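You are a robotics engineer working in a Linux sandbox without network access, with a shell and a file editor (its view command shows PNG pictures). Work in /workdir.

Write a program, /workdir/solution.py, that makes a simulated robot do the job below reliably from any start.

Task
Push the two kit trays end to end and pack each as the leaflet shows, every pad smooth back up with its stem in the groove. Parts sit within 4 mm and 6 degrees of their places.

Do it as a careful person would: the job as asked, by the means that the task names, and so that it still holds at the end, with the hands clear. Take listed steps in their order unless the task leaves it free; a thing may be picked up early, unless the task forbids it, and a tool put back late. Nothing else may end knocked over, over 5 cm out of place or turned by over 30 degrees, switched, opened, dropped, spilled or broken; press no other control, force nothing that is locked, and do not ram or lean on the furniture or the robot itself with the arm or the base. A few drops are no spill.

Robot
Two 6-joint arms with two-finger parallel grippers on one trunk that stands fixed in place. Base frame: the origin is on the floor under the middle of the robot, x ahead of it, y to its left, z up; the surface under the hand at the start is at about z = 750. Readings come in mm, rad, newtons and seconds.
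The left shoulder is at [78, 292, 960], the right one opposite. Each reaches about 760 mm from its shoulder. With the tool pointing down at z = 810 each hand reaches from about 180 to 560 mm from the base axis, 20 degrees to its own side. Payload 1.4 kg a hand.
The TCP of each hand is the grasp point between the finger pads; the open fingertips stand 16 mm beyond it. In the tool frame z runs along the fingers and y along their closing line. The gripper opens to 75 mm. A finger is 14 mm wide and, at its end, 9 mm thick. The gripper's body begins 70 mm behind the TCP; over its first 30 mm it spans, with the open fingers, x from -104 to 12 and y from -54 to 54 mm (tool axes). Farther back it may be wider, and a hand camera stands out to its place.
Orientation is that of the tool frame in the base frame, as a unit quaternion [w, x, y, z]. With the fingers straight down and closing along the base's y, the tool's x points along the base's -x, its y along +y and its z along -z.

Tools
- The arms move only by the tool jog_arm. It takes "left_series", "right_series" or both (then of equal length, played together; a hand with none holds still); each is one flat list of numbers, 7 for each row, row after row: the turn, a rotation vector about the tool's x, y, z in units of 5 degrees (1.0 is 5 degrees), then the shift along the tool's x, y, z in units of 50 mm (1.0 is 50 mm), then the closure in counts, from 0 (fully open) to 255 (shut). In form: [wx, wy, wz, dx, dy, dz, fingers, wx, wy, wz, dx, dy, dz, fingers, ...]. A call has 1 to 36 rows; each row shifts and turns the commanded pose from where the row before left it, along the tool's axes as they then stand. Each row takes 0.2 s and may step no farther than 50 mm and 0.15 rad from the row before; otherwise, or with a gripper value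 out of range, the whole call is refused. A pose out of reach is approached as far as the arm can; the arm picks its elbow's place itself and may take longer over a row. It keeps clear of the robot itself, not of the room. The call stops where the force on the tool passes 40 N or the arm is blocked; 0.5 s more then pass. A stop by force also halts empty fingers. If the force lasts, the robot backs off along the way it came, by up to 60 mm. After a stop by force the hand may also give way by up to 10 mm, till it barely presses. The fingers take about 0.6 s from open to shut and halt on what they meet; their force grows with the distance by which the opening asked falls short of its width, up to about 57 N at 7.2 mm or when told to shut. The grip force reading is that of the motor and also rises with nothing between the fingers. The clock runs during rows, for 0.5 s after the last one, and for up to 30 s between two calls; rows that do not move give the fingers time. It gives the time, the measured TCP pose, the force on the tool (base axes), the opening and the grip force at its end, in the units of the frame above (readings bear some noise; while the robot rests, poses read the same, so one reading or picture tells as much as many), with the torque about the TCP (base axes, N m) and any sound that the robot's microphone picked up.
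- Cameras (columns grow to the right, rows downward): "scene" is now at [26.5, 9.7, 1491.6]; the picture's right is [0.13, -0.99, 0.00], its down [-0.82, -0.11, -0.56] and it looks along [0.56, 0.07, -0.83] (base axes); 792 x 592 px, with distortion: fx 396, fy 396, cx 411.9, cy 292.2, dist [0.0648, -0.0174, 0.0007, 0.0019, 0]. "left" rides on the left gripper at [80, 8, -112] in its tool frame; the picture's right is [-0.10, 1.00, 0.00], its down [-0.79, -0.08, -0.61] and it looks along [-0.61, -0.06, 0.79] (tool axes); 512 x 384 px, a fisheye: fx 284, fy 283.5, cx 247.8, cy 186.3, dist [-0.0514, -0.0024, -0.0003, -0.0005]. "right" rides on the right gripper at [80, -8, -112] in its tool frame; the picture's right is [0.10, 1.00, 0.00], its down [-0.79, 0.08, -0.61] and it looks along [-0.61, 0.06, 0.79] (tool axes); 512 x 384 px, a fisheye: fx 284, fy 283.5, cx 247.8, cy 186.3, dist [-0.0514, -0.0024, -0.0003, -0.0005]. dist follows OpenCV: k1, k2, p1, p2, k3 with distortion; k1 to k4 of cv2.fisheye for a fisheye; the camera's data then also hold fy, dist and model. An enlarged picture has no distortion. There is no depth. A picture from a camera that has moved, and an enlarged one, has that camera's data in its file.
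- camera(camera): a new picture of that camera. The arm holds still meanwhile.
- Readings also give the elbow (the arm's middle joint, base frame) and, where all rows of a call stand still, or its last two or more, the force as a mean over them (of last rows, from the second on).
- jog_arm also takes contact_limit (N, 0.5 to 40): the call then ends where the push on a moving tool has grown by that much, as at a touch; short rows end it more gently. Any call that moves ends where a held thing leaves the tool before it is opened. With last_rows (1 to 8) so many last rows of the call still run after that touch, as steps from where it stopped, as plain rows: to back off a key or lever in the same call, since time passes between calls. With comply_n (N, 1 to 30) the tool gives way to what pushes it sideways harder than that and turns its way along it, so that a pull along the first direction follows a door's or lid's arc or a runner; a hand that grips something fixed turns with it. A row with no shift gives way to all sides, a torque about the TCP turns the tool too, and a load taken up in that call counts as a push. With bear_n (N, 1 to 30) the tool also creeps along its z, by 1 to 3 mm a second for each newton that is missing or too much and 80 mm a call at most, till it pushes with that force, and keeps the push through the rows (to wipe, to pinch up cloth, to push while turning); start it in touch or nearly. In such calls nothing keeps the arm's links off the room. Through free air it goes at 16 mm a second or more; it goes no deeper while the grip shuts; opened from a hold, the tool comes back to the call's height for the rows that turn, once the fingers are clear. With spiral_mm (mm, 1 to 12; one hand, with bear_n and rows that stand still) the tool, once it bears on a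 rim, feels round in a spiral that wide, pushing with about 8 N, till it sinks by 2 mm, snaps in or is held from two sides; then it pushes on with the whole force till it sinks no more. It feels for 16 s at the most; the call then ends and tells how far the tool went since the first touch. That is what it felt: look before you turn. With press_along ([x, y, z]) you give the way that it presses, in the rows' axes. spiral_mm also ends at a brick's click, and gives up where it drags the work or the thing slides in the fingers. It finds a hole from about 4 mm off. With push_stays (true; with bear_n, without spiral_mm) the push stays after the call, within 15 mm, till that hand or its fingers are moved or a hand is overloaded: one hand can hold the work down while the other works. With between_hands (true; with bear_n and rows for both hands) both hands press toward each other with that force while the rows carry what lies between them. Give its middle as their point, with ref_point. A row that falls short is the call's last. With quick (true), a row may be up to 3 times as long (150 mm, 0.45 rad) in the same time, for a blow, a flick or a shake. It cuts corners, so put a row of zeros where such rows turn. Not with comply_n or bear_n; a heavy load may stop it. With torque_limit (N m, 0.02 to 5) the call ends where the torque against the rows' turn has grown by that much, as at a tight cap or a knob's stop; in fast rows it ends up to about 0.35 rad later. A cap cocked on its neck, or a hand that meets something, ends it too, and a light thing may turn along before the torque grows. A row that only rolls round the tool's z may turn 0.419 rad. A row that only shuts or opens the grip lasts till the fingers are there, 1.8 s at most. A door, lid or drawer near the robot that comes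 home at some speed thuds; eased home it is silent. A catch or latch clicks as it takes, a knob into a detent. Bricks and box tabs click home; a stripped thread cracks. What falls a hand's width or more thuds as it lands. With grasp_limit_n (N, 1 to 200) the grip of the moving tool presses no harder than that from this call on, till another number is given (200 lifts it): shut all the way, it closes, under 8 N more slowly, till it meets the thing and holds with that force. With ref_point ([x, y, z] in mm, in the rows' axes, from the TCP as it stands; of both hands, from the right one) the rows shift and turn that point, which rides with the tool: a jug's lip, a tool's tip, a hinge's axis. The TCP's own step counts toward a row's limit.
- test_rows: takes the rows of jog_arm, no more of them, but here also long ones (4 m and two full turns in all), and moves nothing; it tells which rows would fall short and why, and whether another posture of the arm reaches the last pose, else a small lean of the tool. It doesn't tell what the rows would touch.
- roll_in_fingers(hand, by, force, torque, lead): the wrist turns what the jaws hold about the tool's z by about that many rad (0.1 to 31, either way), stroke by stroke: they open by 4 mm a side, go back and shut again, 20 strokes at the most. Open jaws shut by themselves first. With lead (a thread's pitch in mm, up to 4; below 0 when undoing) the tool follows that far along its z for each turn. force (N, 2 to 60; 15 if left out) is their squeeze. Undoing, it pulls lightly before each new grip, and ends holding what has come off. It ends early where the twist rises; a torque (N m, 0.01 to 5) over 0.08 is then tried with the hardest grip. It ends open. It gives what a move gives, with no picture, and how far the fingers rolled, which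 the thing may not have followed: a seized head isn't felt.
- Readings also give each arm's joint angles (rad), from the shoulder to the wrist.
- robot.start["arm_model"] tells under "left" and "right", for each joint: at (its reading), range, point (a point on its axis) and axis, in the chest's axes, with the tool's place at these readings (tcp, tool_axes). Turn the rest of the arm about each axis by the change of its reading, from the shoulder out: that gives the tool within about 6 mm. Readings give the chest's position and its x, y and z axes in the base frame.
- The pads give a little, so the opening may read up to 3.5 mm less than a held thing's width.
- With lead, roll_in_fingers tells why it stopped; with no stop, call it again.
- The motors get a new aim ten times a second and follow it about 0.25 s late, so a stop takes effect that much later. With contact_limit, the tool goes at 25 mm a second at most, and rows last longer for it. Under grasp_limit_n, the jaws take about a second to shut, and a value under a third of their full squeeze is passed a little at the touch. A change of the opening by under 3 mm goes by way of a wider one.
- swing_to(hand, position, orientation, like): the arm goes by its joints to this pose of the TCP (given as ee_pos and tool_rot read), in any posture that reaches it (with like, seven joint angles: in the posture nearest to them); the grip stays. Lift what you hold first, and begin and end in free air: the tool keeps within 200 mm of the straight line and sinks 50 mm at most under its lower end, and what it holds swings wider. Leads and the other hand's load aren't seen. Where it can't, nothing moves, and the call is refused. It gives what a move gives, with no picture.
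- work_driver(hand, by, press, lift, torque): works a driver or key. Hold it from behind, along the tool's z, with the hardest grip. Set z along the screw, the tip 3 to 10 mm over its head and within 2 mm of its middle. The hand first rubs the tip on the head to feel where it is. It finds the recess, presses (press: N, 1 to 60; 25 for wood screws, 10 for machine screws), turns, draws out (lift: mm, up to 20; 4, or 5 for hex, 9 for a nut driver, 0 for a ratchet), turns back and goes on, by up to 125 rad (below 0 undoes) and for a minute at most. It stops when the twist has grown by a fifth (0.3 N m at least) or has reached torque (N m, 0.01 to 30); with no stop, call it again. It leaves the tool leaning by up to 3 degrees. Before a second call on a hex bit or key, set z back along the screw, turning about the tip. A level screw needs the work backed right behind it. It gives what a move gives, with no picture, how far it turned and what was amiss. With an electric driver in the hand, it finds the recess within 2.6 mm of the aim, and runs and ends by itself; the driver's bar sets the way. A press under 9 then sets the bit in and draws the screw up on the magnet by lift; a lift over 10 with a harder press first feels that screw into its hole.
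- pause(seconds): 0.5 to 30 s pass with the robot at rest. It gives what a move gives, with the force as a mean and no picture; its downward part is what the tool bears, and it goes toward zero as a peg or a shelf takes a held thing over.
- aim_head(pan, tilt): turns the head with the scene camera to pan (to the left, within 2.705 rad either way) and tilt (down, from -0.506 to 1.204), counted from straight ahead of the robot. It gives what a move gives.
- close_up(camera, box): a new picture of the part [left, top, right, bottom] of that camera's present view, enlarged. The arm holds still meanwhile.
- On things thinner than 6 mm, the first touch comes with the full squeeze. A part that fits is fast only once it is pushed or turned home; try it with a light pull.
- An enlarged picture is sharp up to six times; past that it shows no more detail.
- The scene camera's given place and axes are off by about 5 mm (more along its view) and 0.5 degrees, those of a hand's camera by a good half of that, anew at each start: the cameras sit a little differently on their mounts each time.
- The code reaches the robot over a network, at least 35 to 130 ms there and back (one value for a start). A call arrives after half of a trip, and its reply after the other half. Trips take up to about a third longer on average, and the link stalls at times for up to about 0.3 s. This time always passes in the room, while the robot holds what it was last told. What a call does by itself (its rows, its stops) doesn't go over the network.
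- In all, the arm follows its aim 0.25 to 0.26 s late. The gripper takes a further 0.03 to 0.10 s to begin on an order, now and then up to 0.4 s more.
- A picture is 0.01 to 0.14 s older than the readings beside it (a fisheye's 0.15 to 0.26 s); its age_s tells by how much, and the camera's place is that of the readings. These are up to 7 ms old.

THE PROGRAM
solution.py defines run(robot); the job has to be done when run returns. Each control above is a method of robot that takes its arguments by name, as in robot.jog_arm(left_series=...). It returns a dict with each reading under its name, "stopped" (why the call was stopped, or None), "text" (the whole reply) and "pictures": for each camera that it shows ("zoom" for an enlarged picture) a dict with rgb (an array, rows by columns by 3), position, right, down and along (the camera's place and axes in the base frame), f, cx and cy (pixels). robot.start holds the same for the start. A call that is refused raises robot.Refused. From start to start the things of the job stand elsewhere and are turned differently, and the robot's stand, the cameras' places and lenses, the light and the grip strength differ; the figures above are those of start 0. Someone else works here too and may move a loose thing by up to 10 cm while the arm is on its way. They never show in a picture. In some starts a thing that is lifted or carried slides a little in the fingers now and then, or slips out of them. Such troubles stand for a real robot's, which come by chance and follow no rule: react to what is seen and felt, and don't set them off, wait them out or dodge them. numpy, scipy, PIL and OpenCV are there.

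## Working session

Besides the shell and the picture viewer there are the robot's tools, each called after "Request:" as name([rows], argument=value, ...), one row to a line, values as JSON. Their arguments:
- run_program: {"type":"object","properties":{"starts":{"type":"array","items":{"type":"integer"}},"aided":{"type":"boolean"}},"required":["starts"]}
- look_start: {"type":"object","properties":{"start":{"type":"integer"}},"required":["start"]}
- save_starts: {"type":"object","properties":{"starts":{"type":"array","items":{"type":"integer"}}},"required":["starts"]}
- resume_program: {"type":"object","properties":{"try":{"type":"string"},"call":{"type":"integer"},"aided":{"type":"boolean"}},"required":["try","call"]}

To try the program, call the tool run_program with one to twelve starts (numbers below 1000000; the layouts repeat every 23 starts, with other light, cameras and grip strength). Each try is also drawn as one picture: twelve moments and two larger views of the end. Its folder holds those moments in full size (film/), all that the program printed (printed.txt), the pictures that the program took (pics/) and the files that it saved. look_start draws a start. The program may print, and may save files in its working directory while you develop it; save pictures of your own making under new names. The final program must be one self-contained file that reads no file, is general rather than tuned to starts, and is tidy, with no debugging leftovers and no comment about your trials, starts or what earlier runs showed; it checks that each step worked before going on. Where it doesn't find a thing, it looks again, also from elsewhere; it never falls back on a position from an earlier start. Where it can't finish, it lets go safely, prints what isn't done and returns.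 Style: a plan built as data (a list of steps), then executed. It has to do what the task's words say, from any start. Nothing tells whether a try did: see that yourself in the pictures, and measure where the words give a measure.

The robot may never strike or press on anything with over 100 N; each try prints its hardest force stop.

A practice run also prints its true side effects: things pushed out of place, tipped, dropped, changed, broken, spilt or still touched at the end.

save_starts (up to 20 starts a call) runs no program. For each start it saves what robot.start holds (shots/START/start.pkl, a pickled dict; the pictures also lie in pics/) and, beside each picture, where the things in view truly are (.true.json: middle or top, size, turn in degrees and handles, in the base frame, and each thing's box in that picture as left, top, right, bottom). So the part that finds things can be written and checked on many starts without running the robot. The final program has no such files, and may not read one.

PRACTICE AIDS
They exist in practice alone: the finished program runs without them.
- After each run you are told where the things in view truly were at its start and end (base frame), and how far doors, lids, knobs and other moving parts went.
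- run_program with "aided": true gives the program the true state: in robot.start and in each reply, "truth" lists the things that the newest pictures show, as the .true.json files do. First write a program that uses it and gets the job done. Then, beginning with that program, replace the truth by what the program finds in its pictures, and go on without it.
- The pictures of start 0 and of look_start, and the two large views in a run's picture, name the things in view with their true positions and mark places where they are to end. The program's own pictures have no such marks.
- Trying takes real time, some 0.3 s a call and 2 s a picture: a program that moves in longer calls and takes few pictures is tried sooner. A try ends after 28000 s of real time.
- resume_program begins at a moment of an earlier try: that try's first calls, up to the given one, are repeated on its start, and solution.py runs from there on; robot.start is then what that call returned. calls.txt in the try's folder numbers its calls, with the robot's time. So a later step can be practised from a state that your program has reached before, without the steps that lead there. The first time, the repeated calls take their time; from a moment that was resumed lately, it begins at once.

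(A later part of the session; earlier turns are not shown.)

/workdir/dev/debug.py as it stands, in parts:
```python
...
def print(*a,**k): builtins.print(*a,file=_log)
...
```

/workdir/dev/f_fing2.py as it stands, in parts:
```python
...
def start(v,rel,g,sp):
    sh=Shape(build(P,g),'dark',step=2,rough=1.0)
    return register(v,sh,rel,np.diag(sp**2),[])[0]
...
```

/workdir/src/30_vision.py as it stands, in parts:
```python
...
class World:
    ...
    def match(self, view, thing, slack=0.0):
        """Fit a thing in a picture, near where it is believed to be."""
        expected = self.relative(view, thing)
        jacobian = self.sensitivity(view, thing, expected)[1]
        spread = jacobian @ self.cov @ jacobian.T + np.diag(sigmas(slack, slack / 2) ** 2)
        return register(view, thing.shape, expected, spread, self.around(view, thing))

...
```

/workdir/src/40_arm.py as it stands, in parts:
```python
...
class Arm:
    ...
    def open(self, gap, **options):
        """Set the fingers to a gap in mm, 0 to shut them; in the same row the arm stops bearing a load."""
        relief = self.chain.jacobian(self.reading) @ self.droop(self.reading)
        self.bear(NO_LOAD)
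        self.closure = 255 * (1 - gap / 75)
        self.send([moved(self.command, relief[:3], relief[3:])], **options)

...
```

Request:
resume_program(try="072_start31", call=592, aided=true)

```text
start 31: the program ran to its end; ended at 1107 s after 308 calls; force stops 0; side effects: none; picture: runs/075_start31/film.png
truly, at the start (base frame, mm): kit post middle [568.0, 49.0, 804.0], turned 0.0 degrees; kit link arm middle [327.0, -457.0, 764.0], turned -98.0 degrees; kit charging pad middle [401.0, 310.0, 788.0], turned -84.0 degrees; kit screw pouch middle [529.0, -492.0, 771.0], turned -100.0 degrees; kit cable bundle middle [423.0, -474.0, 764.0], turned -102.0 degrees; kit tray middle [416.0, -172.0, 801.0], turned -93.0 degrees; kit post middle [568.0, -196.0, 804.0], turned 0.0 degrees; kit link arm middle [374.0, -465.0, 764.0], turned -101.0 degrees; kit charging pad middle [545.0, 318.0, 788.0], turned -89.0 degrees; kit screw pouch middle [578.0, -501.0, 771.0], turned -100.0 degrees; kit cable bundle middle [478.0, -484.0, 764.0], turned -99.0 degrees; kit tray middle [350.0, 106.0, 801.0], turned 91.0 degrees; small parts board middle [445.0, -478.0, 759.0], turned -100.0 degrees; pad rest middle [474.0, 314.0, 767.0], turned -87.0 degrees; post rest middle [558.0, -75.0, 775.0], turned -90.0 degrees
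truly, at the end (base frame, mm): kit post middle [383.0, 114.0, 805.0], turned -2.0 degrees; kit link arm middle [421.0, -164.0, 832.0], turned -91.0 degrees; kit charging pad middle [385.0, 86.0, 849.0], turned -92.0 degrees; kit screw pouch middle [354.0, 40.0, 835.0], turned -1.0 degrees; kit cable bundle middle [423.0, -474.0, 764.0], turned -102.0 degrees; kit tray middle [379.0, -123.0, 801.0], turned -91.0 degrees; kit post middle [378.0, -121.0, 805.0], turned -1.0 degrees; kit link arm middle [426.0, 76.0, 832.0], turned -91.0 degrees; kit charging pad middle [381.0, -153.0, 849.0], turned -91.0 degrees; kit screw pouch middle [350.0, -200.0, 835.0], turned -1.0 degrees; kit cable bundle middle [478.0, -484.0, 764.0], turned -99.0 degrees; kit tray middle [383.0, 116.0, 801.0], turned -92.0 degrees; small parts board middle [445.0, -478.0, 759.0], turned -100.0 degrees; pad rest middle [474.0, 314.0, 767.0], turned -87.0 degrees
start 26 p26y-4 0,-1 e95
1 11 | 26 [2.4,0.2]p8y-2 p11y-2 g12 0,-1 e95
0 11 | 26 [0.2,0.9]p9 p10 g11 0,-1 e95
3 11 | 35 [8.1,0.0]p6y-1 p27 g27 0,-2 e95
n 11 | 27 [3.2,-0.7]p4y1 p13y1 g14 0,-1 e95
0 11 | 34 [1.4,2.2]p16y1 p17y1 g18 0,-2 e94
start 16 p17 -1,2 e95
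1 11 | 16 [1.7,-0.1]p10 p11y1 g7 -1,2 e95
0 11 | 31 [2.1,1.9]p18y-1 p19 g17 -0,2 e95
3 11 | 17 [3.2,0.4]p12y1 p12y1 g11 -0,2 e95
n 11 | 30 [3.8,0.6]p13 p13 g11 -1,2 e95
0 11 | 25 [1.6,1.0]p13 p15 g13 -1,2 e95
```

```bash
cd /workdir; sed -n 425,445p runs/072_start27/log.txt | cut -c1-150; awk '$1>=418 && $1<=436' runs/072_start27/moves.txt | cut -c1-170; grep -n "PACKED\|packed" runs/072_start27/log.txt | cut -c1-150 | head -14
```

```text
  settle r x1 [-0.0, 0.8, -0.2, -0.0, 0.1, -0.2]
  settle r x3 [0.7, -0.0, 0.2, 0.1, -0.0, 0.1]
  open 0: gap 4.8 force 35.7 hand moved [1.5, -0.4, 2.1, -0.1, -0.4, -0.0]
  lifted gap 4.8 F [-1.   0.6 -2.5] lead [ -4.9 -24.8  -2.    2.7   4.    1.7] bias [-2.9 -6.5  2.2 -2.4 -2.2 -4.8] band [ 4.4 14.3  5.5  4.   7.9  7.
  v145 r pouch 2: True 0.59/0.61 L67 d=[-0.5, 0.7, -0.1, 0.2, 0.3, -0.3]
  v145 r tray 2: True 0.93 L592 d=[-1.0, -0.2, -0.2, -0.0, 0.0, 0.3]
  v146 s pouch 2: None 0.00 L0 d=[0.0, 0.0, 0.0, 0.0, 0.0, 0.0]
  v146 s tray 2: True 0.68/0.94 L608 d=[0.0, -0.0, -0.1, -0.0, -0.0, 0.0]
    belief pouch true [-28. -83. 142.] belief err [-6.2 -0.4  3.8] yaw 0.0 tilt 90 z [121. 164.]
  settle r x2 [1.1, 0.6, 0.1, 0.2, -0.2, 0.1]
  v147 r pouch 2: True 0.56/0.76 L74 d=[-0.2, -0.8, -1.2, -0.2, -0.6, 0.4]
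  v147 r tray 2: True 0.92 L572 d=[1.1, -0.6, 1.1, 0.1, -0.1, -0.0]
  v148 s pouch 2: None 0.00 L0 d=[0.0, 0.0, 0.0, 0.0, 0.0, 0.0]
  v148 s tray 2: True 0.91 L552 d=[-0.0, -0.0, -0.0, -0.0, 0.0, 0.0]
    belief pouch true [-20. -75. 118.] belief err [-6.5 -0.6  2.6] yaw 1.0 tilt 90 z [ 97. 140.]
  settle r x3 [0.4, -0.5, -1.0, -0.1, 0.1, -0.1]
  settle r x2 [0.3, -0.6, 1.5, 0.2, -0.1, 0.0]
  settle r x5 [0.4, 1.3, 9.2, 0.7, -0.6, 0.1]
  settle r x4 [1.3, -0.5, 0.1, 0.2, -0.0, -0.1]
  v149 r pouch 2: True 0.90 L67 d=[-0.2, -0.2, -0.2, -0.0, 0.1, 0.1]
  v149 r tray 2: True 0.89 L520 d=[1.1, -1.6, -0.4, -0.1, -0.0, -0.1]
418 t535.4 r rows 3 q [0.8, 0.99, 0.0, 0.7, 1.17, 1.86, 0.83] p [442.1, 67.9, 894.0] gap 4.7 F [-1.0, -1.8, 6.4] 
419 t536.6 r rows 3 q [0.8, 0.98, 0.0, 0.72, 1.15, 1.86, 0.83] p [441.8, 68.4, 893.6] gap 4.7 F [-5.7, -5.7, 4.6] 
420 t537.6 r rows 2 q [0.8, 0.99, 0.0, 0.7, 1.17, 1.86, 0.83] p [442.2, 68.8, 893.4] gap 4.7 F [-5.0, -5.5, 6.7] 
421 t538.6 r rows 2 q [0.8, 0.99, 0.0, 0.7, 1.16, 1.86, 0.83] p [441.9, 69.6, 892.9] gap 4.8 F [1.3, 1.8, 10.1] 
422 t539.9 r rows 3 q [0.8, 1.02, 0.0, 0.62, 1.25, 1.86, 0.83] p [438.4, 64.3, 895.9] gap 4.8 F [-5.4, -5.5, -2.7] 
423 t541.1 r rows 3 q [0.8, 1.02, 0.0, 0.61, 1.26, 1.86, 0.83] p [439.2, 64.9, 900.5] gap 4.8 F [-0.8, -0.2, -2.1] 
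424 t542.1 r rows 2 q [0.8, 1.02, 0.0, 0.57, 1.27, 1.86, 0.83] p [440.2, 67.9, 911.9] gap 4.8 F [1.6, 1.3, -0.6] 
425 t543.1 r rows 2 q [0.8, 1.02, 0.0, 0.6, 1.25, 1.86, 0.83] p [441.7, 66.3, 905.7] gap 4.8 F [0.5, 0.1, 0.4] 
428 t544.9 r rows 2 q [0.8, 1.02, 0.0, 0.59, 1.26, 1.87, 0.83] p [441.7, 64.7, 904.1] gap 4.8 F [-4.2, -5.5, -1.4] 
429 t545.9 r rows 2 q [0.8, 1.03, 0.0, 0.58, 1.27, 1.86, 0.83] p [441.4, 66.2, 905.4] gap 4.8 F [-5.0, -5.1, -1.8] 
430 t547.1 r rows 3 q [0.8, 0.99, 0.0, 0.68, 1.19, 1.86, 0.83] p [441.6, 66.1, 896.3] gap 4.8 F [6.2, 6.4, 1.5] 
431 t548.1 r rows 2 q [0.8, 0.99, 0.0, 0.69, 1.19, 1.86, 0.83] p [441.4, 66.7, 895.2] gap 4.8 F [2.1, 2.4, 4.9] 
432 t549.4 r rows 3 q [0.8, 0.99, 0.0, 0.71, 1.17, 1.86, 0.83] p [442.1, 66.5, 894.1] gap 4.8 F [3.1, 3.3, 6.8] 
433 t550.7 r rows 3 q [0.8, 0.98, 0.0, 0.71, 1.16, 1.86, 0.83] p [442.0, 66.7, 893.6] gap 4.8 F [-7.7, -6.3, 4.2] 
434 t551.9 r rows 3 q [0.8, 0.98, 0.0, 0.71, 1.16, 1.86, 0.83] p [442.2, 66.7, 893.9] gap 4.8 F [-1.7, 0.4, 5.9] 
435 t553.1 r rows 3 q [0.8, 0.98, 0.0, 0.73, 1.15, 1.86, 0.83] p [441.3, 67.4, 893.6] gap 4.8 F [-6.3, -7.1, 4.9] 
436 t554.3 r rows 3 q [0.8, 0.97, 0.0, 0.73, 1.15, 1.86, 0.83] p [442.2, 66.9, 893.1] gap 4.8 F [-3.1, -3.4, 7.8] 
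194: PACKED post 2 off [-3.3, 0.2, 0.0, 0.6, 2.7, 0.4] tray [446.3, 148.9, 750.3, 0.0, -0.0, 0.3]
195:    packed post true [-4.  1. 55.] belief err [-2.   1.2 -0.9] yaw -1.0 tilt 90 z [  7. 102.]
242: PACKED post 1 off [0.9, 0.9, -0.7, 0.0, -2.6, 0.2] tray [447.3, -87.6, 750.2, 0.1, -0.1, 0.4]
243:    packed post true [ 0.  3. 55.] belief err [-1.8 -0.  -0.7] yaw 0.0 tilt 90 z [  7. 102.]
290: PACKED link 1 off [0.5, 1.2, 0.3, -0.1, -0.0, 0.3] tray [445.1, 147.6, 750.4, -0.0, -0.0, 0.2]
291:    packed link true [ 45. -38.  82.] belief err [ 0.2 -1.3  0.3] yaw -90.0 tilt 0 z [73. 90.]
336: PACKED link 2 off [2.5, 0.3, -0.3, 0.2, -0.3, -0.6] tray [446.7, -88.5, 750.1, 0.1, -0.1, 0.4]
337:    packed link true [ 47. -40.  82.] belief err [ 0.2 -0.2 -0.3] yaw -90.0 tilt 0 z [73. 90.]
377: PACKED pad 1 off [1.9, 0.8, 0.3, 0.7, 0.0, 0.6] tray [444.8, 147.3, 750.4, -0.0, -0.0, 0.2]
378:    packed pad true [  5. -27.  99.] belief err [-0.1 -0.2  0.3] yaw -89.0 tilt 0 z [ 95. 103.]
419: PACKED pad 2 off [2.0, -0.8, -0.1, 0.0, -0.3, -0.1] tray [446.4, -88.5, 750.2, 0.1, -0.0, 0.4]
420:    packed pad true [  6. -28.  99.] belief err [-1.1 -0.5 -0.2] yaw -90.0 tilt 0 z [ 95. 103.]
663: PACKED pouch 2 off [0.0, 0.0, 0.0, 0.0, 0.0, 0.0] tray [444.7, 147.3, 750.3, -0.1, -0.0, 0.4]
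664:    packed pouch true [-26.3 -75.6  86. ] belief err [-0.6 -1.1 -1.6] yaw 0.0 tilt 90 z [ 62. 110.]
```

```bash
cd /workdir; awk '/== 9 /,/== 11 /' runs/072_start26/log.txt | grep -v "^  v" | cut -c1-150 | head -22; cat dev/tv.py | head -20
```

```text
== 9 pack a pouch into the left tray call 459 t 540 real 1290 ROW [ 0.9 -0.5  0.7]
 pick pouch 2 right room 17 at [577.8, -424.9, 756.0, 0.6, -0.4, -83.0] grip [25.1, -0.9, 41.9, 3.0, -20.0, -0.5]
  settle r x2 [-0.6, -0.2, -1.6, 0.2, 0.1, -0.1]
  settle r x2 [0.5, -0.2, -0.1, -0.1, -0.0, 0.2]
  open 0: gap 4.6 force 48.3 hand moved [-0.8, 0.2, -1.2, 0.2, 0.4, 0.0]
  lifted gap 4.6 F [ 1.   0.2 -1.4] lead [ -3.8   0.4 -35.7  29.  -11.2   0.4] bias [ -1.5  11.4 -20.6  18.9  -7.4   2.2] band [ 3.7 11.7  9.7  6.2  6
    belief pouch true [-18. -76. 136.] belief err [-8.3 -0.6  7.1] yaw 0.0 tilt 89 z [113. 158.]
  settle r x2 [-0.4, -0.1, -1.4, -0.1, 0.1, -0.0]
    belief pouch true [-19. -76. 112.] belief err [-8.8 -0.2  8. ] yaw 0.0 tilt 90 z [ 90. 135.]
  settle r x1 [0.3, 1.3, 0.6, 0.3, -0.1, -0.0]
  settle r x8 [0.9, 1.0, 3.9, 0.4, -0.4, 0.1]
  settle r x5 [1.1, 1.5, 11.4, 1.0, -1.1, 0.1]
  settle r x4 [-0.4, -0.6, -3.6, -0.2, 0.3, -0.1]
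    belief pouch true [-23. -77. 111.] belief err [-7.3 -0.5  5.8] yaw 0.0 tilt 89 z [ 89. 133.]
  settle r x3 [-0.4, 0.1, 0.3, 0.1, 0.4, -0.1]
  settle r x6 [0.5, 0.1, 2.5, 0.2, -0.2, -0.1]
  settle r x5 [1.0, 0.7, 10.2, 0.7, -0.7, 0.2]
  settle r x2 [1.1, -0.5, -1.4, -0.2, 0.1, -0.1]
    belief pouch true [-18.3 -73.7 115. ] belief err [-7.4 -1.5  5.4] yaw -1.0 tilt 89 z [ 93. 137.]
  settle r x1 [0.4, 0.4, -1.1, -0.1, -0.1, -0.0]
  settle r x5 [0.6, 0.9, 2.8, 0.3, -0.3, 0.1]
  settle r x5 [1.1, 1.4, 10.3, 0.7, -0.8, 0.0]
import sys,cv2,numpy as np
from cam import tile
run=sys.argv[1]; cols=int(sys.argv[2]); w=int(sys.argv[3]); ims=[]
for n in sys.argv[4:]:
    im=cv2.imread(f'/workdir/runs/{run}/v{int(n):03d}.jpg') if n.isdigit() else cv2.imread(f'/workdir/runs/{run}/{n}')
    if im is None: continue
    s=min(w/im.shape[1],w*.8/im.shape[0]); im=cv2.resize(im,None,fx=s,fy=s,interpolation=cv2.INTER_AREA if s<1 else cv2.INTER_CUBIC); cv2.putText(im,n[-16:],(5,18),0,.6,(0,255,255),2); ims.append(im)
cv2.imwrite('/workdir/v/a.png',tile(ims,cols))
```

```bash
cd /workdir; cat > dev/pb.py <<'EOF'
import sys,glob,re
for f in sorted(glob.glob(f'/workdir/runs/{sys.argv[1]}*/log.txt'),key=lambda f:int(re.findall(r'start(\d+)',f)[0])):
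    cur=None
    for l in open(f):
        m=re.match(r' pick pouch \d (\w)\w+ room (\S+) at \[(.*?)\] grip \[(.*?)\]',l)
        if m:
            if cur: print(*cur)
            g=eval(m.group(4)); a=eval(m.group(3)); cur=[re.findall(r'start(\d+)',f)[0],m.group(1),'h%.0f'%a[5],'lean%.0f tilt%.0f'%(g[3],-g[4])]; n=0
        if cur and l.startswith('  open 0') and len(cur)==4: cur.append('dz'+l.split('[')[1].split(',')[2])
        m=re.match(r'    (belief|before|after) pouch true \[(.*?)\] belief err \[(.*?)\].* z \[(.*?)\]',l)
        if m and cur:
            z=[float(x) for x in m.group(4).split()]; e=[float(x) for x in m.group(3).split()]; c=[float(x) for x in m.group(2).split()]
            n+=m.group(1)=='belief'
            if m.group(1)=='belief' and n==2: cur.append('err %.0f,%.0f,%.0f e%.0f'%(*e,z[1]-z[0]))
            if m.group(1)!='belief': cur.append('|%s %.0f,%.0f,%.0f e%.0f'%(m.group(1)[0],c[0]+27.3,c[1]+76.7,c[2]-84.5,z[1]-z[0]))
        if l.startswith('== 11') and cur: print(*cur); cur=None
    if cur: print(*cur)
EOF
python dev/pb.py 072 | cut -c1-150
```

```text
23 r h-86 lean0 tilt20 dz -2.7 err -2,0,-1 e33 |b 3,-1,10 e42 |a 1,-3,-0 e55
23 r h-85 lean12 tilt15 dz 1.3 err -3,-0,1 e34 |b 1,2,4 e43 |a 1,2,-0 e53
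24 r h-93 lean0 tilt10 dz -0.8 err -2,-1,1 e34 |b 0,2,6 e42 |a 2,-2,2 e52
24 r h-93 lean3 tilt20 dz -3.0 err -0,0,1 e34 |b 0,-0,6 e42 |a 1,-1,-0 e52
25 r h-91 lean0 tilt15 dz -0.8 err -0,0,3 e36 |b -0,-1,2 e43 |a 1,-2,0 e49
25 r h-91 lean9 tilt20 dz -0.2 err -1,2,1 e33 |b -0,-1,6 e41 |a 1,-2,0 e48
26 r h-83 lean3 tilt20 dz -1.2 err -9,-0,8 e45 |b 182,-226,-52 e30
27 r h-91 lean3 tilt20 dz 2.1 err -6,-1,3 e43 |b 2,1,4 e46 |a 1,1,2 e48
27 r h-91 lean15 tilt10 dz -0.5 err -2,1,2 e34 |b 0,-0,6 e42 |a 1,-0,-0 e54
28 r h-95 lean0 tilt-0 dz -2.5 err -2,-1,1 e38 |b 1,-0,6 e46 |a 2,-0,0 e54
28 r h-95 lean6 tilt15 dz -0.4 err -2,-0,2 e33 |b 0,-0,6 e41 |a 0,-1,2 e44
29 r h-88 lean0 tilt5 dz -2.0 err -0,-0,1 e34 |b 0,-0,4 e42 |a 0,-0,-2 e59
29 r h-88 lean3 tilt20 dz 1.4 err -2,0,2 e42 |b 1,-2,6 e47 |a 1,-3,2 e50
31 r h-100 lean0 tilt5 dz 3.1
31 r h-100 lean0 tilt10 dz -0.7 err -4,-0,0 e35 |b 3,2,8 e44 |a 2,2,-0 e55
31 r h-100 lean6 tilt20 dz 0.8 err -1,1,3 e35 |b -0,0,4 e44 |a 1,-1,0 e46
32 r h-88 lean0 tilt10 dz 2.3 err -2,1,0 e32 |b 1,-0,6 e41 |a -0,-3,0 e49
32 r h-88 lean0 tilt5 dz 0.1 err -1,-0,-0 e35 |b -1,2,6 e44 |a 0,1,-0 e51
33 r h-90 lean0 tilt20 dz -3.5 err -2,-0,1 e34 |b 4,1,8 e43 |a 1,1,2 e51
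33 r h-89 lean12 tilt5 dz -0.3 err -1,1,0 e32 |b 1,-1,6 e41 |a -19,-2,-50 e66
34 r h-100 lean3 tilt20 dz 1.4 err -3,-1,-2 e35 |b 1,-0,8 e42 |a 1,-0,0 e47
34 r h-99 lean15 tilt15 dz 0.5 err -1,0,0 e33 |b -0,1,6 e41 |a 1,1,-0 e53
37 r h-94 lean0 tilt15 dz -3.1 err -2,1,2 e34 |b 0,1,6 e42 |a 1,0,0 e48
37 r h-94 lean6 tilt20 dz 0.4
37 r h-94 lean6 tilt15 dz -5.4 err 1,-2,-0 e38 |b 2,2,8 e46 |a 2,2,0 e52
```

```bash
cd /workdir; cat dev/ph.py | head -30 | cut -c1-250; awk '/== 13 /,/== 15 /' runs/072_start31/log.txt | grep -v "^  v" | cut -c1-170 | head -50
```

```text
import sys,json,math,numpy as np
run=sys.argv[1]; first=int(sys.argv[2]); last={}
for l in open(f'/workdir/runs/{run}/truth.jsonl'):
    n,t,T,H=json.loads(l)
    if n<first: continue
    trays=[x for x in T if x[0]=='kit tray']
    for x in T:
        if x[0] not in('kit screw pouch','kit post'): continue
        for k in trays:
            a=math.radians(k[2]+90); d=np.subtract(x[1],k[1]); X,Y=d[0]*math.cos(a)+d[1]*math.sin(a),-d[0]*math.sin(a)+d[1]*math.cos(a)
            if abs(X)<75 and abs(Y)<118 and x[1][2]<850:
                key=(x[0],k[1][1]>20); e=x[4][1]-x[4][0]; v=np.array([X,Y,e,x[3],*k[1][:2]])
                if key not in last or np.abs(v-last[key]).max()>2.2:
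                    last[key]=v; print(n,x[0][-5:],'RL'[key[1]],'%.0f %.0f e%.0f t%.0f tray %.0f %.0f'%tuple(v),'|',' '.join('%d:%.0f,%.0f,%.0f'%(g,*h[:3]) for g,h in H if abs(h[1])<450))
== 13 pack a cable into the left tray call 790 t 1027 real 2308 ROW [ 2.9 -0.   0.4]
 pick cable 1 right room 20 at [413.6, -479.6, 756.0, 0.3, -0.2, -100.8] grip [-1.9, 0.5, 19.8, 0.0, -20.0, 0.0]
  settle r x1 [-0.1, -0.0, -0.6, -0.2, 0.2, 0.2]
  settle r x1 [-0.4, -0.0, -0.1, -0.2, -0.1, 0.1]
  open 0: gap 17.7 force 21.0 hand moved [-1.1, 0.1, -2.9, 0.3, 0.4, -0.1]
  lifted gap 17.7 F [ 0.7  0.  -1.5] lead [ -6.8 -29.8   7.7  -1.1  -1.2 -11.2] bias [ -6.  -13.4  12.2  -4.4   0.8  -4.9] band [ 4.1 14.3  7.   3.9  5.9  5.3]
    belief cable true [ 15.5 -27.7 150. ] belief err [-1.   0.1 -0. ] yaw -1.0 tilt 1 z [141. 159.]
  settle r x2 [0.8, -0.3, 0.5, -0.4, -0.1, -0.0]
    belief cable true [ 14.5 -26.8 126. ] belief err [ 0.3 -0.5  1. ] yaw -1.0 tilt 1 z [117. 135.]
  settle r x2 [0.0, 1.0, 0.4, 0.0, -0.2, -0.1]
  settle r x1 [-0.8, -0.7, 0.6, 0.1, -0.0, 0.2]
  press r x1 [-0.2, -0.0, 0.2, -0.1, -0.0, -0.1] F [-2.3 -1.6  0.3]
  release at [-0.2, -0.0, 1.7, -0.1, -0.0, -0.1] F [-2.3 -1.6  0.3]
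    before cable true [ 12.5 -25.8 112. ] belief err [ 0.9 -1.2 -0.3] yaw -1.0 tilt 1 z [103. 121.]
    after cable true [ 12.5 -25.8 112. ] belief err [ 1.  -1.2 -2. ] yaw -1.0 tilt 0 z [103. 120.]
  open 22: gap 22.4 force 0.1 hand moved [-0.3, 0.2, -0.1, 0.0, -0.0, -0.1]
 pick cable 1 left room 20 at [383.9, -156.0, 853.0, 0.1, 0.0, -1.2] grip [-6.4, 1.7, 19.5, -3.9, -35.0, 1.2]
  settle l x1 [0.2, -0.2, 1.1, 0.0, -0.4, 0.0]
  settle l x1 [-0.0, 0.2, -1.2, 0.3, 0.1, 0.2]
  open 0: gap 18.4 force 21.1 hand moved [1.7, -2.9, 1.0, -0.8, -0.2, -0.4]
  lifted gap 18.4 F [-1.5  2.1 -2.5] lead [  0.4 -13.8  -8.1   6.5  -3.4  -1.6] bias [ 1.4 -8.1  8.5 -7.8 -6.7 -1.2] band [ 4.  13.   8.5  7.4  4.7  4.9]
    belief cable true [ 16.5  88.3 153. ] belief err [-1.5  0.2 -2.8] yaw -2.0 tilt 13 z [134. 171.]
  settle l x1 [0.0, -0.7, 1.1, -0.0, 0.1, 0.3]
    belief cable true [ 16.4  89.3 128. ] belief err [-0.3 -0.1  0.5] yaw 0.0 tilt 9 z [112. 144.]
  settle l x1 [0.1, -0.6, 0.8, -0.2, -0.2, -0.1]
  settle l x1 [-1.0, 0.3, -1.2, -0.0, -0.0, -0.0]
  press l x1 [-0.8, 0.4, -1.5, 0.1, 0.3, 0.1] F [-0.5 -0.6  1.6]
    belief cable true [ 14.4  89.3 108. ] belief err [-0.8 -0.2  0.3] yaw -1.0 tilt 8 z [ 92. 123.]
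  release at [-5.7, 0.3, 29.8, 0.3, 0.1, 0.1] F [-0.5 -0.6  1.6]
    before cable true [ 14.4  89.3 108. ] belief err [-0.8 -0.2  0.3] yaw -1.0 tilt 8 z [ 92. 123.]
  MOVED call 837 kit cable bundle [398. 201. 858.] -> [399. 195. 828.] yaw 4.0 tilt 12 z [810.0, 845.0]
    after cable true [14.5 83.3 78. ] belief err [-0.8  5.5 -0. ] yaw 5.0 tilt 12 z [60. 95.]
  open 23: gap 22.4 force 0.2 hand moved [0.3, -0.5, -0.9, -0.2, -0.1, 0.1]
 MISFIT cable 1.66 [1.7, -5.0, 0.7, -0.3, 0.3, 5.6] true -1,-5,1 e35 y5
  settle l x1 [1.0, 0.4, -0.4, 0.3, 0.1, 0.1]
 MISFIT cable 1.07 [2.8, -3.1, 0.4, 1.0, 0.1, 4.0] true 1,-3,1 e35 y3
  settle l x1 [-0.7, 1.3, 0.5, 0.3, -0.1, 0.2]
 MISFIT cable 1.07 [3.7, -3.2, -0.2, 0.7, 0.2, 3.7] true 1,-3,1 e35 y3
  settle l x1 [0.5, 0.6, 0.9, 0.3, 0.0, -0.0]
 MISFIT cable 1.00 [3.5, -3.0, -0.1, 1.3, -0.1, 3.6] true 1,-3,1 e35 y3
 PACKED cable 1 off [3.5, -3.0, -0.1, 1.3, -0.1, 3.6] tray [373.4, 108.9, 750.1, 0.0, 0.1, -1.6]
    packed cable true [16.5 85.3 78. ] belief err [ 0.6  0.3 -0.7] yaw 3.0 tilt 11 z [60. 95.]
== 14 pack a cable into the right tray call 870 t 1138 real 2485 ROW [3.3 0.1 0.4]
 pick cable 2 right room 75 at [468.7, -488.0, 756.0, 0.2, 0.1, -97.5] grip [-1.9, 0.5, 19.8, 0.0, -20.0, 0.0]
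  settle r x1 [1.0, -0.1, 0.4, -0.1, -0.2, 0.0]
  settle r x2 [0.3, -0.1, -0.5, 0.2, -0.1, 0.3]
  open 0: gap 17.4 force 21.4 hand moved [-0.5, 0.2, -0.3, 0.0, 0.1, -0.1]
  lifted gap 17.4 F [-2.   1.7 -1.8] lead [ -7.1 -35.5  16.   -6.4  -2.3  -7.2] bias [ -5.3 -19.3  21.2  -9.2   1.9  -3.5] band [ 3.8 14.   7.7  4.2  5.2  5.6]
    belief cable true [ 19.5  87.4 150. ] belief err [-1.4 -0.1  0.4] yaw -1.0 tilt 9 z [134. 166.]
  settle r x1 [0.5, 0.4, -0.1, 0.2, 0.2, 0.1]
```

```bash
cd /workdir; python dev/ph.py 072_start31 755 | head -14; echo; python dev/ph.py 072_start23 500 | tail -12; echo; python dev/ph.py 072_start32 810 | head -8; echo; python dev/ph.py 072_start37 560 | tail -12
```

```text
758  post L 1 0 e95 t90 tray 382 112 | 15:368,112,932
758 pouch L -28 -75 e42 t90 tray 382 112 | 15:368,112,932
758  post R -0 3 e95 t90 tray 380 -124 | 15:368,112,932
758 pouch R -27 -77 e48 t90 tray 380 -124 | 15:368,112,932
781 pouch R -27 -77 e43 t90 tray 380 -124 | 4:369,-205,868
785 pouch R -27 -77 e46 t90 tray 380 -124 | 15:366,-126,931
850 pouch L -28 -75 e60 t90 tray 383 112 | 75:352,199,931
859 pouch L -29 -76 e66 t90 tray 383 111 | 74:354,199,931
868 pouch R -27 -77 e49 t90 tray 380 -124 | 75:353,198,930
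894 pouch R -27 -77 e55 t90 tray 380 -123 | 21:387,-39,869
898 pouch R -28 -77 e60 t90 tray 380 -123 | 75:349,-36,932
936 pouch L -30 -77 e69 t90 tray 383 112 | 0:288,27,855
965 pouch L -47 -76 e66 t90 tray 384 112 | 0:291,114,908
1002 pouch R -30 -76 e32 t90 tray 380 -123 | 5:373,-202,869

599 pouch R -27 -76 e53 t91 tray 425 -90 | 15:419,-85,929
615 pouch R -27 -77 e43 t91 tray 424 -90 | 4:426,-163,869
619 pouch R -26 -76 e48 t90 tray 424 -90 | 16:419,-84,930
659 pouch R -26 -76 e52 t90 tray 424 -90 | 17:429,238,916
743 pouch R -27 -75 e43 t92 tray 424 -90 | 4:424,-163,868
747 pouch R -26 -76 e58 t93 tray 424 -90 | 15:420,-84,928
765 pouch R -28 -76 e41 t92 tray 424 -90 | 5:425,-164,869
769 pouch R -27 -75 e55 t90 tray 424 -91 | 16:419,-84,930
789 pouch R -28 -76 e42 t91 tray 424 -91 | 4:422,-163,868
793 pouch R -27 -76 e57 t90 tray 424 -91 | 15:419,-84,927
813 pouch R -29 -77 e33 t90 tray 424 -91 | 4:426,-164,870
817 pouch R -47 -77 e66 t90 tray 424 -91 | 15:420,-84,931

810  post L -3 -1 e95 t90 tray 390 156 | 16:390,-86,932
810 pouch L -27 -77 e47 t90 tray 390 156 | 16:390,-86,932
810  post R -1 2 e95 t90 tray 395 -85 | 16:390,-86,932
810 pouch R -27 -78 e44 t90 tray 395 -85 | 16:390,-86,932
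835 pouch R -27 -78 e47 t90 tray 395 -85 | 21:404,-116,875
857 pouch L -27 -77 e52 t90 tray 390 156 | 18:410,236,867
861 pouch L -25 -77 e57 t90 tray 390 157 | 23:412,235,867
894 pouch R -27 -78 e50 t90 tray 395 -85 | 17:405,-2,870

721 pouch R -27 -76 e50 t90 tray 399 -84 | 75:372,0,931
739 pouch R -27 -76 e53 t90 tray 398 -84 | 0:475,-88,860
741  post R -2 2 e95 t90 tray 395 -84 | 0:471,-86,861
741 pouch R -27 -76 e55 t90 tray 395 -84 | 0:471,-86,861
753 pouch R -27 -76 e58 t90 tray 393 -84 | 0:474,-172,858
757  post R -1 3 e95 t90 tray 392 -85 | 0:472,-172,859
761 pouch R -28 -75 e61 t90 tray 392 -85 | 0:470,-172,860
785  post R -2 2 e94 t90 tray 392 -81 | 0:388,-210,855
785 pouch R -28 -76 e63 t90 tray 392 -81 | 0:388,-210,855
805 pouch L -27 -76 e44 t93 tray 387 154 | 4:394,71,870
836 pouch R -28 -77 e43 t92 tray 391 -81 | 4:395,-164,869
840 pouch R -25 -77 e48 t90 tray 391 -82 | 16:388,-84,928
```

```bash
cd /workdir; cat > dev/pp.py <<'EOF'
import sys,glob,re
for f in sorted(glob.glob(f'/workdir/runs/{sys.argv[1]}*/log.txt'),key=lambda f:int(re.findall(r'start(\d+)',f)[0])):
    cur=None
    for l in open(f):
        if l.startswith('== '):
            if cur: print(*cur)
            cur=[re.findall(r'start(\d+)',f)[0],'LR'[l.split()[1]=='4']] if l.split()[1] in('3','4') else None
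        if not cur: continue
        m=re.match(r' pick post \d (\w).* grip \[(.*?)\]',l)
        if m: cur.append(m.group(1)+'%.0f'%-eval(m.group(2))[4])
        m=re.match(r'  release at \[(.*?)\]',l)
        if m: v=eval(m.group(1)); cur.append('bel %.1f,%.1f,%.1f r%.0f'%(*v[:3],v[4]))
        m=re.match(r'    (before|after|packed) post true \[(.*?)\] belief err \[(.*?)\] yaw (\S+).* z \[(.*?)\]',l)
        if m:
            z=[float(x) for x in m.group(5).split()]; c=[float(x) for x in m.group(2).split()]
            cur.append('|%s %.0f,%.0f,%.0f e%.0f y%.0f'%(m.group(1)[0],c[0]+2,c[1]-2.3,c[2]-55,z[1]-z[0],(float(m.group(4))+45)%90-45))
        m=re.match(r' MISFIT post \S+ \[(.*?)\] (.*)',l)
        if m and not any('mf' in c for c in cur): v=eval(m.group(1)); cur.append('|mf %.0f,%.0f '%tuple(v[:2])+m.group(2)[5:-3])
EOF
python dev/pp.py 072 | cut -c1-170
```

```text
23 L l38 bel 6.3,0.4,0.0 r3 |b 1,-3,1 e97 y-16 |a 1,-3,0 e95 y0 |mf 0,-3 1,-3,0 e95 |p 2,-3,0 e95 y0
23 R r40 bel 4.4,0.5,2.8 r-0 |b 3,3,5 e96 y-1 |a -1,3,1 e104 y0 |mf -0,2 -1,3,1 e104 |p 2,3,0 e95 y1
24 L l38 bel -3.8,-0.0,1.1 r3 |b -2,-0,2 e96 y18 |a -1,-0,0 e95 y0 |mf -3,-0 -1,-0,0 e95 |p -1,-0,0 e95 y0
24 R r38 bel 1.6,0.7,2.1 r-1 |b 2,1,3 e92 y-9 |a 2,1,0 e93 y0 |mf 2,-4 2,1,0 e94 |p 2,1,0 e95 y0
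25 L l38 bel -1.9,-0.6,2.4 r-1 |b 1,-2,2 e95 y14 |a 1,-2,0 e95 y-1 |mf -1,-2 1,-2,0 e95  |p 1,-2,0 e95 y-1
25 R r38 bel 0.5,1.2,0.9 r-1 |b 1,3,1 e92 y-1 |a 2,3,-1 e95 y0 |mf 0,2 2,2,0 e95 |p 2,2,0 e95 y0
26 L l38 l38 bel 2.0,-0.4,0.9 r1 |b 2,-1,2 e95 y31 |a 3,-2,0 e95 y0 |mf 2,-1 3,-2,0 e95 |p 3,-2,0 e95 y0
26 R r38 bel 0.1,-0.2,0.3 r-0 |b 0,1,0 e96 y3 |a 0,1,0 e95 y-1 |mf -1,-1 0,-0,0 e95 |p 0,-0,0 e95 y0
27 L l38 bel -4.6,0.5,0.2 r-1 |b -2,-1,1 e94 y5 |a -2,-1,0 e95 y-1 |mf -3,-0 -2,-1,0 e95  |p -2,-1,0 e95 y-1
27 R r38 bel 2.4,0.0,0.6 r-0 |b 1,1,2 e95 y-6 |a 2,1,0 e95 y0 |mf 1,1 2,1,0 e95 |p 2,1,0 e95 y0
28 L l30 bel -0.2,0.4,1.2 r-1 |b -0,-0,2 e96 y-6 |a -1,-0,0 e95 y0 |mf 0,-0 -1,-0,0 e95 |p -0,-0,0 e95 y0
28 R r30 bel -1.8,-1.0,1.4 r-0 |b -1,-0,1 e95 y33 |a -1,-0,0 e95 y0 |mf -2,-1 -1,-0,0 e95  |p -1,-0,0 e95 y-1
29 L l38 bel 1.5,-0.6,3.4 r2 |b 3,-2,1 e95 y-6 |a 3,-2,0 e94 y0 |mf 1,-2 1,-2,1 e104 |p 3,-2,0 e94 y-1
29 R r38 bel -1.7,-0.6,1.5 r-0 |b -2,1,2 e95 y5 |a -2,1,0 e95 y0 |mf -2,-2 -2,-0,0 e95 |p -2,-0,0 e95 y0
31 L l38 bel 10.1,-0.8,5.8 r-3 |b 3,-2,0 e95 y-5 |a 3,-2,0 e96 y0 |mf 3,-3 1,-2,1 e104 |p 3,-2,0 e95 y-1
31 R r38 bel 2.3,-0.3,1.4 r-1 |b 2,1,2 e95 y-6 |a 2,2,0 e95 y0 |mf 0,1 1,1,0 e95 |p 1,1,0 e95 y0
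32 L l38 bel 5.6,1.6,0.4 r-2 |b 0,-2,1 e95 y-13 |a 0,-2,0 e95 y-1 |mf -2,-2 0,-2,0 e95  |p 0,-2,0 e95 y-1
32 R r38 bel 3.0,0.4,-0.4 r-0 |b 2,1,1 e95 y-9 |a 2,1,0 e95 y-1 |mf -0,-0 1,-1,0 e95 |p 1,-0,0 e95 y0
33 L l38 bel -4.6,0.4,1.2 r0 |b -2,-0,1 e96 y9 |a -2,-0,0 e95 y0 |mf -3,-1 -2,-0,0 e95 |p -2,-0,0 e95 y0
33 R r40 bel 4.1,0.8,2.4 r-2 |b 3,1,3 e93 y-38 |a 3,2,0 e95 y0 |mf 2,2 2,1,0 e94 |p 2,1,0 e95 y0
34 L l38 bel -1.4,0.3,1.7 r0 |b -0,-0,2 e95 y3 |a -0,-0,0 e95 y0 |mf -1,0 -0,-0,0 e95 |p -0,-0,0 e95 y-1
34 R r38 bel 0.5,0.4,1.8 r-1 |b 1,2,2 e94 y11 |a 2,2,-1 e95 y0 |mf 1,-6 1,2,0 e95  |p 1,2,0 e95 y0
37 L l38 bel 0.5,0.4,1.0 r-1 |b 0,-1,2 e94 y11 |a 1,-1,0 e95 y0 |mf -0,-2 1,-1,0 e95 |p 1,-1,0 e95 y0
37 R r38 bel 3.4,-0.1,0.8 r-0 |b 0,1,2 e92 y-2 |a 1,1,0 e95 y-1 |mf 0,-0 0,-0,0 e95  |p 0,-0,0 e95 y-1
```

```bash
cd /workdir; for s in 23 32; do awk '/== 3 /,/== 4 /' runs/072_start$s/log.txt | awk '/lifted/,/release/' | grep -v "tray [12]:" | cut -c1-140; done; awk '/== 4 /,/== 5 /' runs/072_start33/log.txt | awk '/lifted/,/release/' | grep -v "tray [12]:" | cut -c1-140
```

```text
  lifted gap 24.5 F [ 0.6 -0.1 -4.8] lead [ -2.8 -14.8  -7.4  12.6   5.   -1.3] bias [-1.4 -0.6  2.   4.3 -2.5  3.1] band [ 3.8 13.5 10.2  6
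  v69 l post 1: True 0.92 L666 d=[-3.1, 0.3, 0.6, 0.2, 0.8, 0.1]
  v70 s post 1: True 0.67 L534 d=[-0.7, 0.5, -0.1, -0.2, 0.0, -0.1]
    belief post true [ -2.9   5.1 181. ] belief err [-4.3  0.2 -0.9] yaw -9.0 tilt 89 z [131. 230.]
  settle l x1 [-1.1, 0.8, -1.9, 0.3, 0.6, 0.2]
  v71 l post 1: True 0.88 L672 d=[0.1, 0.1, -0.0, 0.0, 0.4, -0.1]
  v72 s post 1: True 0.63/0.59 L531 d=[0.3, -0.1, 0.1, -0.0, -0.0, 0.1]
    belief post true [  0.1   3.  153. ] belief err [-3.3  0.3 -0.1] yaw -14.0 tilt 89 z [104. 203.]
  settle l x1 [0.8, 0.2, 0.2, -0.1, -0.1, 0.1]
  settle l x1 [0.7, -1.1, 0.0, 0.2, 0.1, 0.0]
  settle l x1 [-0.8, 0.4, -0.4, -0.2, -0.2, 0.0]
  settle l x1 [-0.4, -0.4, 0.1, 0.0, 0.0, -0.2]
  press l x1 [0.2, -0.8, 0.4, 0.2, 0.1, -0.2] F [ 0.   0.7 -1. ]
  v73 l post 1: True 0.81 L63 d=[0.2, -0.0, 0.3, -0.0, -0.5, -0.0]
  v74 s post 1: True 0.36/0.59 L279 d=[9.8, 2.5, 0.7, -0.1, 1.3, 0.6]
    belief post true [ 0.  1. 55.] belief err [4.  3.5 0.3] yaw -14.0 tilt 90 z [  7. 104.]
  press l x2 [0.1, 0.2, 0.2, 0.1, -0.2, 0.1] F [-2.5  1.6 -2.3]
  v75 l post 1: None 0.79 L57 d=[-0.5, -0.0, -0.2, -0.0, 0.7, -0.0]
  v76 s post 1: True 0.49/0.51 L189 d=[-2.4, -1.5, -1.1, 0.6, 2.5, -0.1]
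    belief post true [ 1. -1. 56.] belief err [ 2.4  1.5 -1.9] yaw -17.0 tilt 89 z [  7. 104.]
  press l x3 [0.2, -0.1, 0.7, -0.0, -0.2, -0.1] F [-0.3 -0.4 -4.7]
  release at [6.3, 0.4, 0.0, 1.1, 2.9, 0.1] F [-0.3 -0.4 -4.7]
  lifted gap 24.4 F [-1.2  0.4 -6.5] lead [ -3.3 -11.7 -18.5  17.6   3.7  -6.2] bias [-0.6  0.2 -7.6  8.4  0.9 -2.3] band [ 2.5 10.7 11.   8
  v77 l post 1: True 0.91 L636 d=[-1.8, 0.1, -0.1, 0.1, 0.2, -0.1]
  v78 s post 1: True 0.53/0.62 L540 d=[4.9, -0.0, 0.2, -0.4, -0.6, 0.2]
    belief post true [ -1.9   4.  182. ] belief err [ 0.1  1.5 -5.9] yaw -14.0 tilt 89 z [133. 231.]
  settle l x1 [-2.1, 0.2, -0.1, 0.2, 0.5, 0.0]
  v79 l post 1: True 0.81 L648 d=[-0.1, 0.1, -0.1, 0.2, 0.6, 0.0]
  v80 s post 1: True 0.63/0.65 L531 d=[0.2, -0.3, 0.0, -0.1, -0.1, 0.2]
    belief post true [ -4.    1.1 160. ] belief err [-0.7  1.9 -5.8] yaw -5.0 tilt 90 z [111. 208.]
  settle l x1 [-0.4, 0.0, -1.1, -0.0, 0.1, 0.2]
  settle l x1 [-1.1, 0.8, 0.6, -0.1, 0.1, 0.1]
  settle l x1 [-0.6, -0.0, -0.2, -0.1, -0.2, -0.1]
  settle l x1 [-0.3, 0.1, 0.5, 0.2, -0.0, -0.1]
  press l x1 [0.4, 0.3, 0.1, 0.0, -0.3, -0.1] F [-0.1  0.9 -0.5]
  v81 l post 1: None 0.88 L48 d=[0.2, -0.1, 0.1, 0.0, -0.5, -0.1]
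  v82 s post 1: True 0.39/0.56 L282 d=[3.8, 3.0, 0.0, 0.8, -2.1, 0.3]
    belief post true [-4.   1.1 58. ] belief err [ 5.6  4.5 -1.1] yaw -9.0 tilt 90 z [ 10. 105.]
  press l x2 [0.5, 0.6, 0.3, 0.1, -0.1, 0.1] F [-2.6  2.7 -2.8]
  v83 l post 1: None 0.82 L51 d=[-0.9, 0.0, -0.7, -0.0, 1.8, 0.0]
  v84 s post 1: True 0.69 L288 d=[0.1, 0.5, 0.1, 0.1, 0.1, 0.1]
    belief post true [-2.  0. 56.] belief err [ 4.8  3.6 -0.6] yaw -13.0 tilt 90 z [  8. 103.]
  release at [5.6, 1.6, 0.4, 1.2, -1.7, 0.4] F [-2.6  2.7 -2.8]
  lifted gap 24.6 F [-1.1  0.2 -5.2] lead [ -4.4 -28.9  -1.   10.7  -6.3   2.8] bias [ -1.6 -10.1   6.    2.6   1.5  -3.4] band [ 4.1 15.6  
  v67 r post 1: True 0.84 L633 d=[-1.8, -0.1, 1.8, 0.0, 0.7, -0.1]
  v68 s post 1: True 0.77 L207 d=[0.1, -0.1, 0.0, 0.0, 0.0, -0.0]
    belief post true [ -2.9   2.1 185. ] belief err [-0.5 -0.8  0. ] yaw 3.0 tilt 90 z [137. 233.]
  settle r x1 [-1.1, -0.4, -0.8, -0.3, 0.1, 0.1]
  v69 r post 1: True 0.94 L627 d=[0.1, -0.0, 0.1, 0.0, 0.2, -0.0]
  v70 s post 1: True 0.77 L180 d=[0.1, -0.3, 0.1, 0.1, -0.0, -0.1]
    belief post true [ -3.    1.1 155. ] belief err [-0.3  0.  -0.7] yaw 14.0 tilt 90 z [107. 203.]
  settle r x0 [-0.4, -0.8, -0.4, -0.1, 0.1, -0.0]
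  settle r x1 [-0.2, 0.5, 1.0, -0.2, 0.1, -0.0]
  settle r x1 [0.6, -0.5, -0.4, 0.1, -0.2, -0.1]
  settle r x1 [-1.0, -0.2, -0.0, -0.0, 0.2, -0.0]
  press r x3 [2.5, 1.0, 2.3, 0.3, -0.7, -0.2] F [ 0.7  0.4 -0.1]
  v71 r post 1: True 0.95 L111 d=[0.3, 0.0, -0.4, 0.0, -0.2, 0.0]
  v72 s post 1: True 0.91 L66 d=[0.0, 0.0, 0.0, 0.0, 0.0, -0.0]
    belief post true [-0.9  3.  58. ] belief err [ 0.2 -0.9 -0.3] yaw -5.0 tilt 90 z [ 11. 104.]
  press r x3 [0.7, 0.8, 1.9, 0.1, -0.4, 0.0] F [-0.5 -2.3  0.3]
  v73 r post 1: True 0.95 L111 d=[0.2, -0.1, -0.2, -0.0, -0.2, 0.0]
  v74 s post 1: True 0.91 L66 d=[-0.0, -0.1, -0.0, -0.0, -0.0, -0.0]
    belief post true [ 0.1  3.  58. ] belief err [ 0.4 -0.4 -0.5] yaw -36.0 tilt 90 z [ 12. 105.]
  press r x3 [0.5, 0.8, 1.8, -0.0, -0.0, 0.2] F [0.2 0.2 2.7]
  release at [4.1, 0.8, 2.4, 0.3, -1.6, 0.0] F [0.2 0.2 2.7]
```

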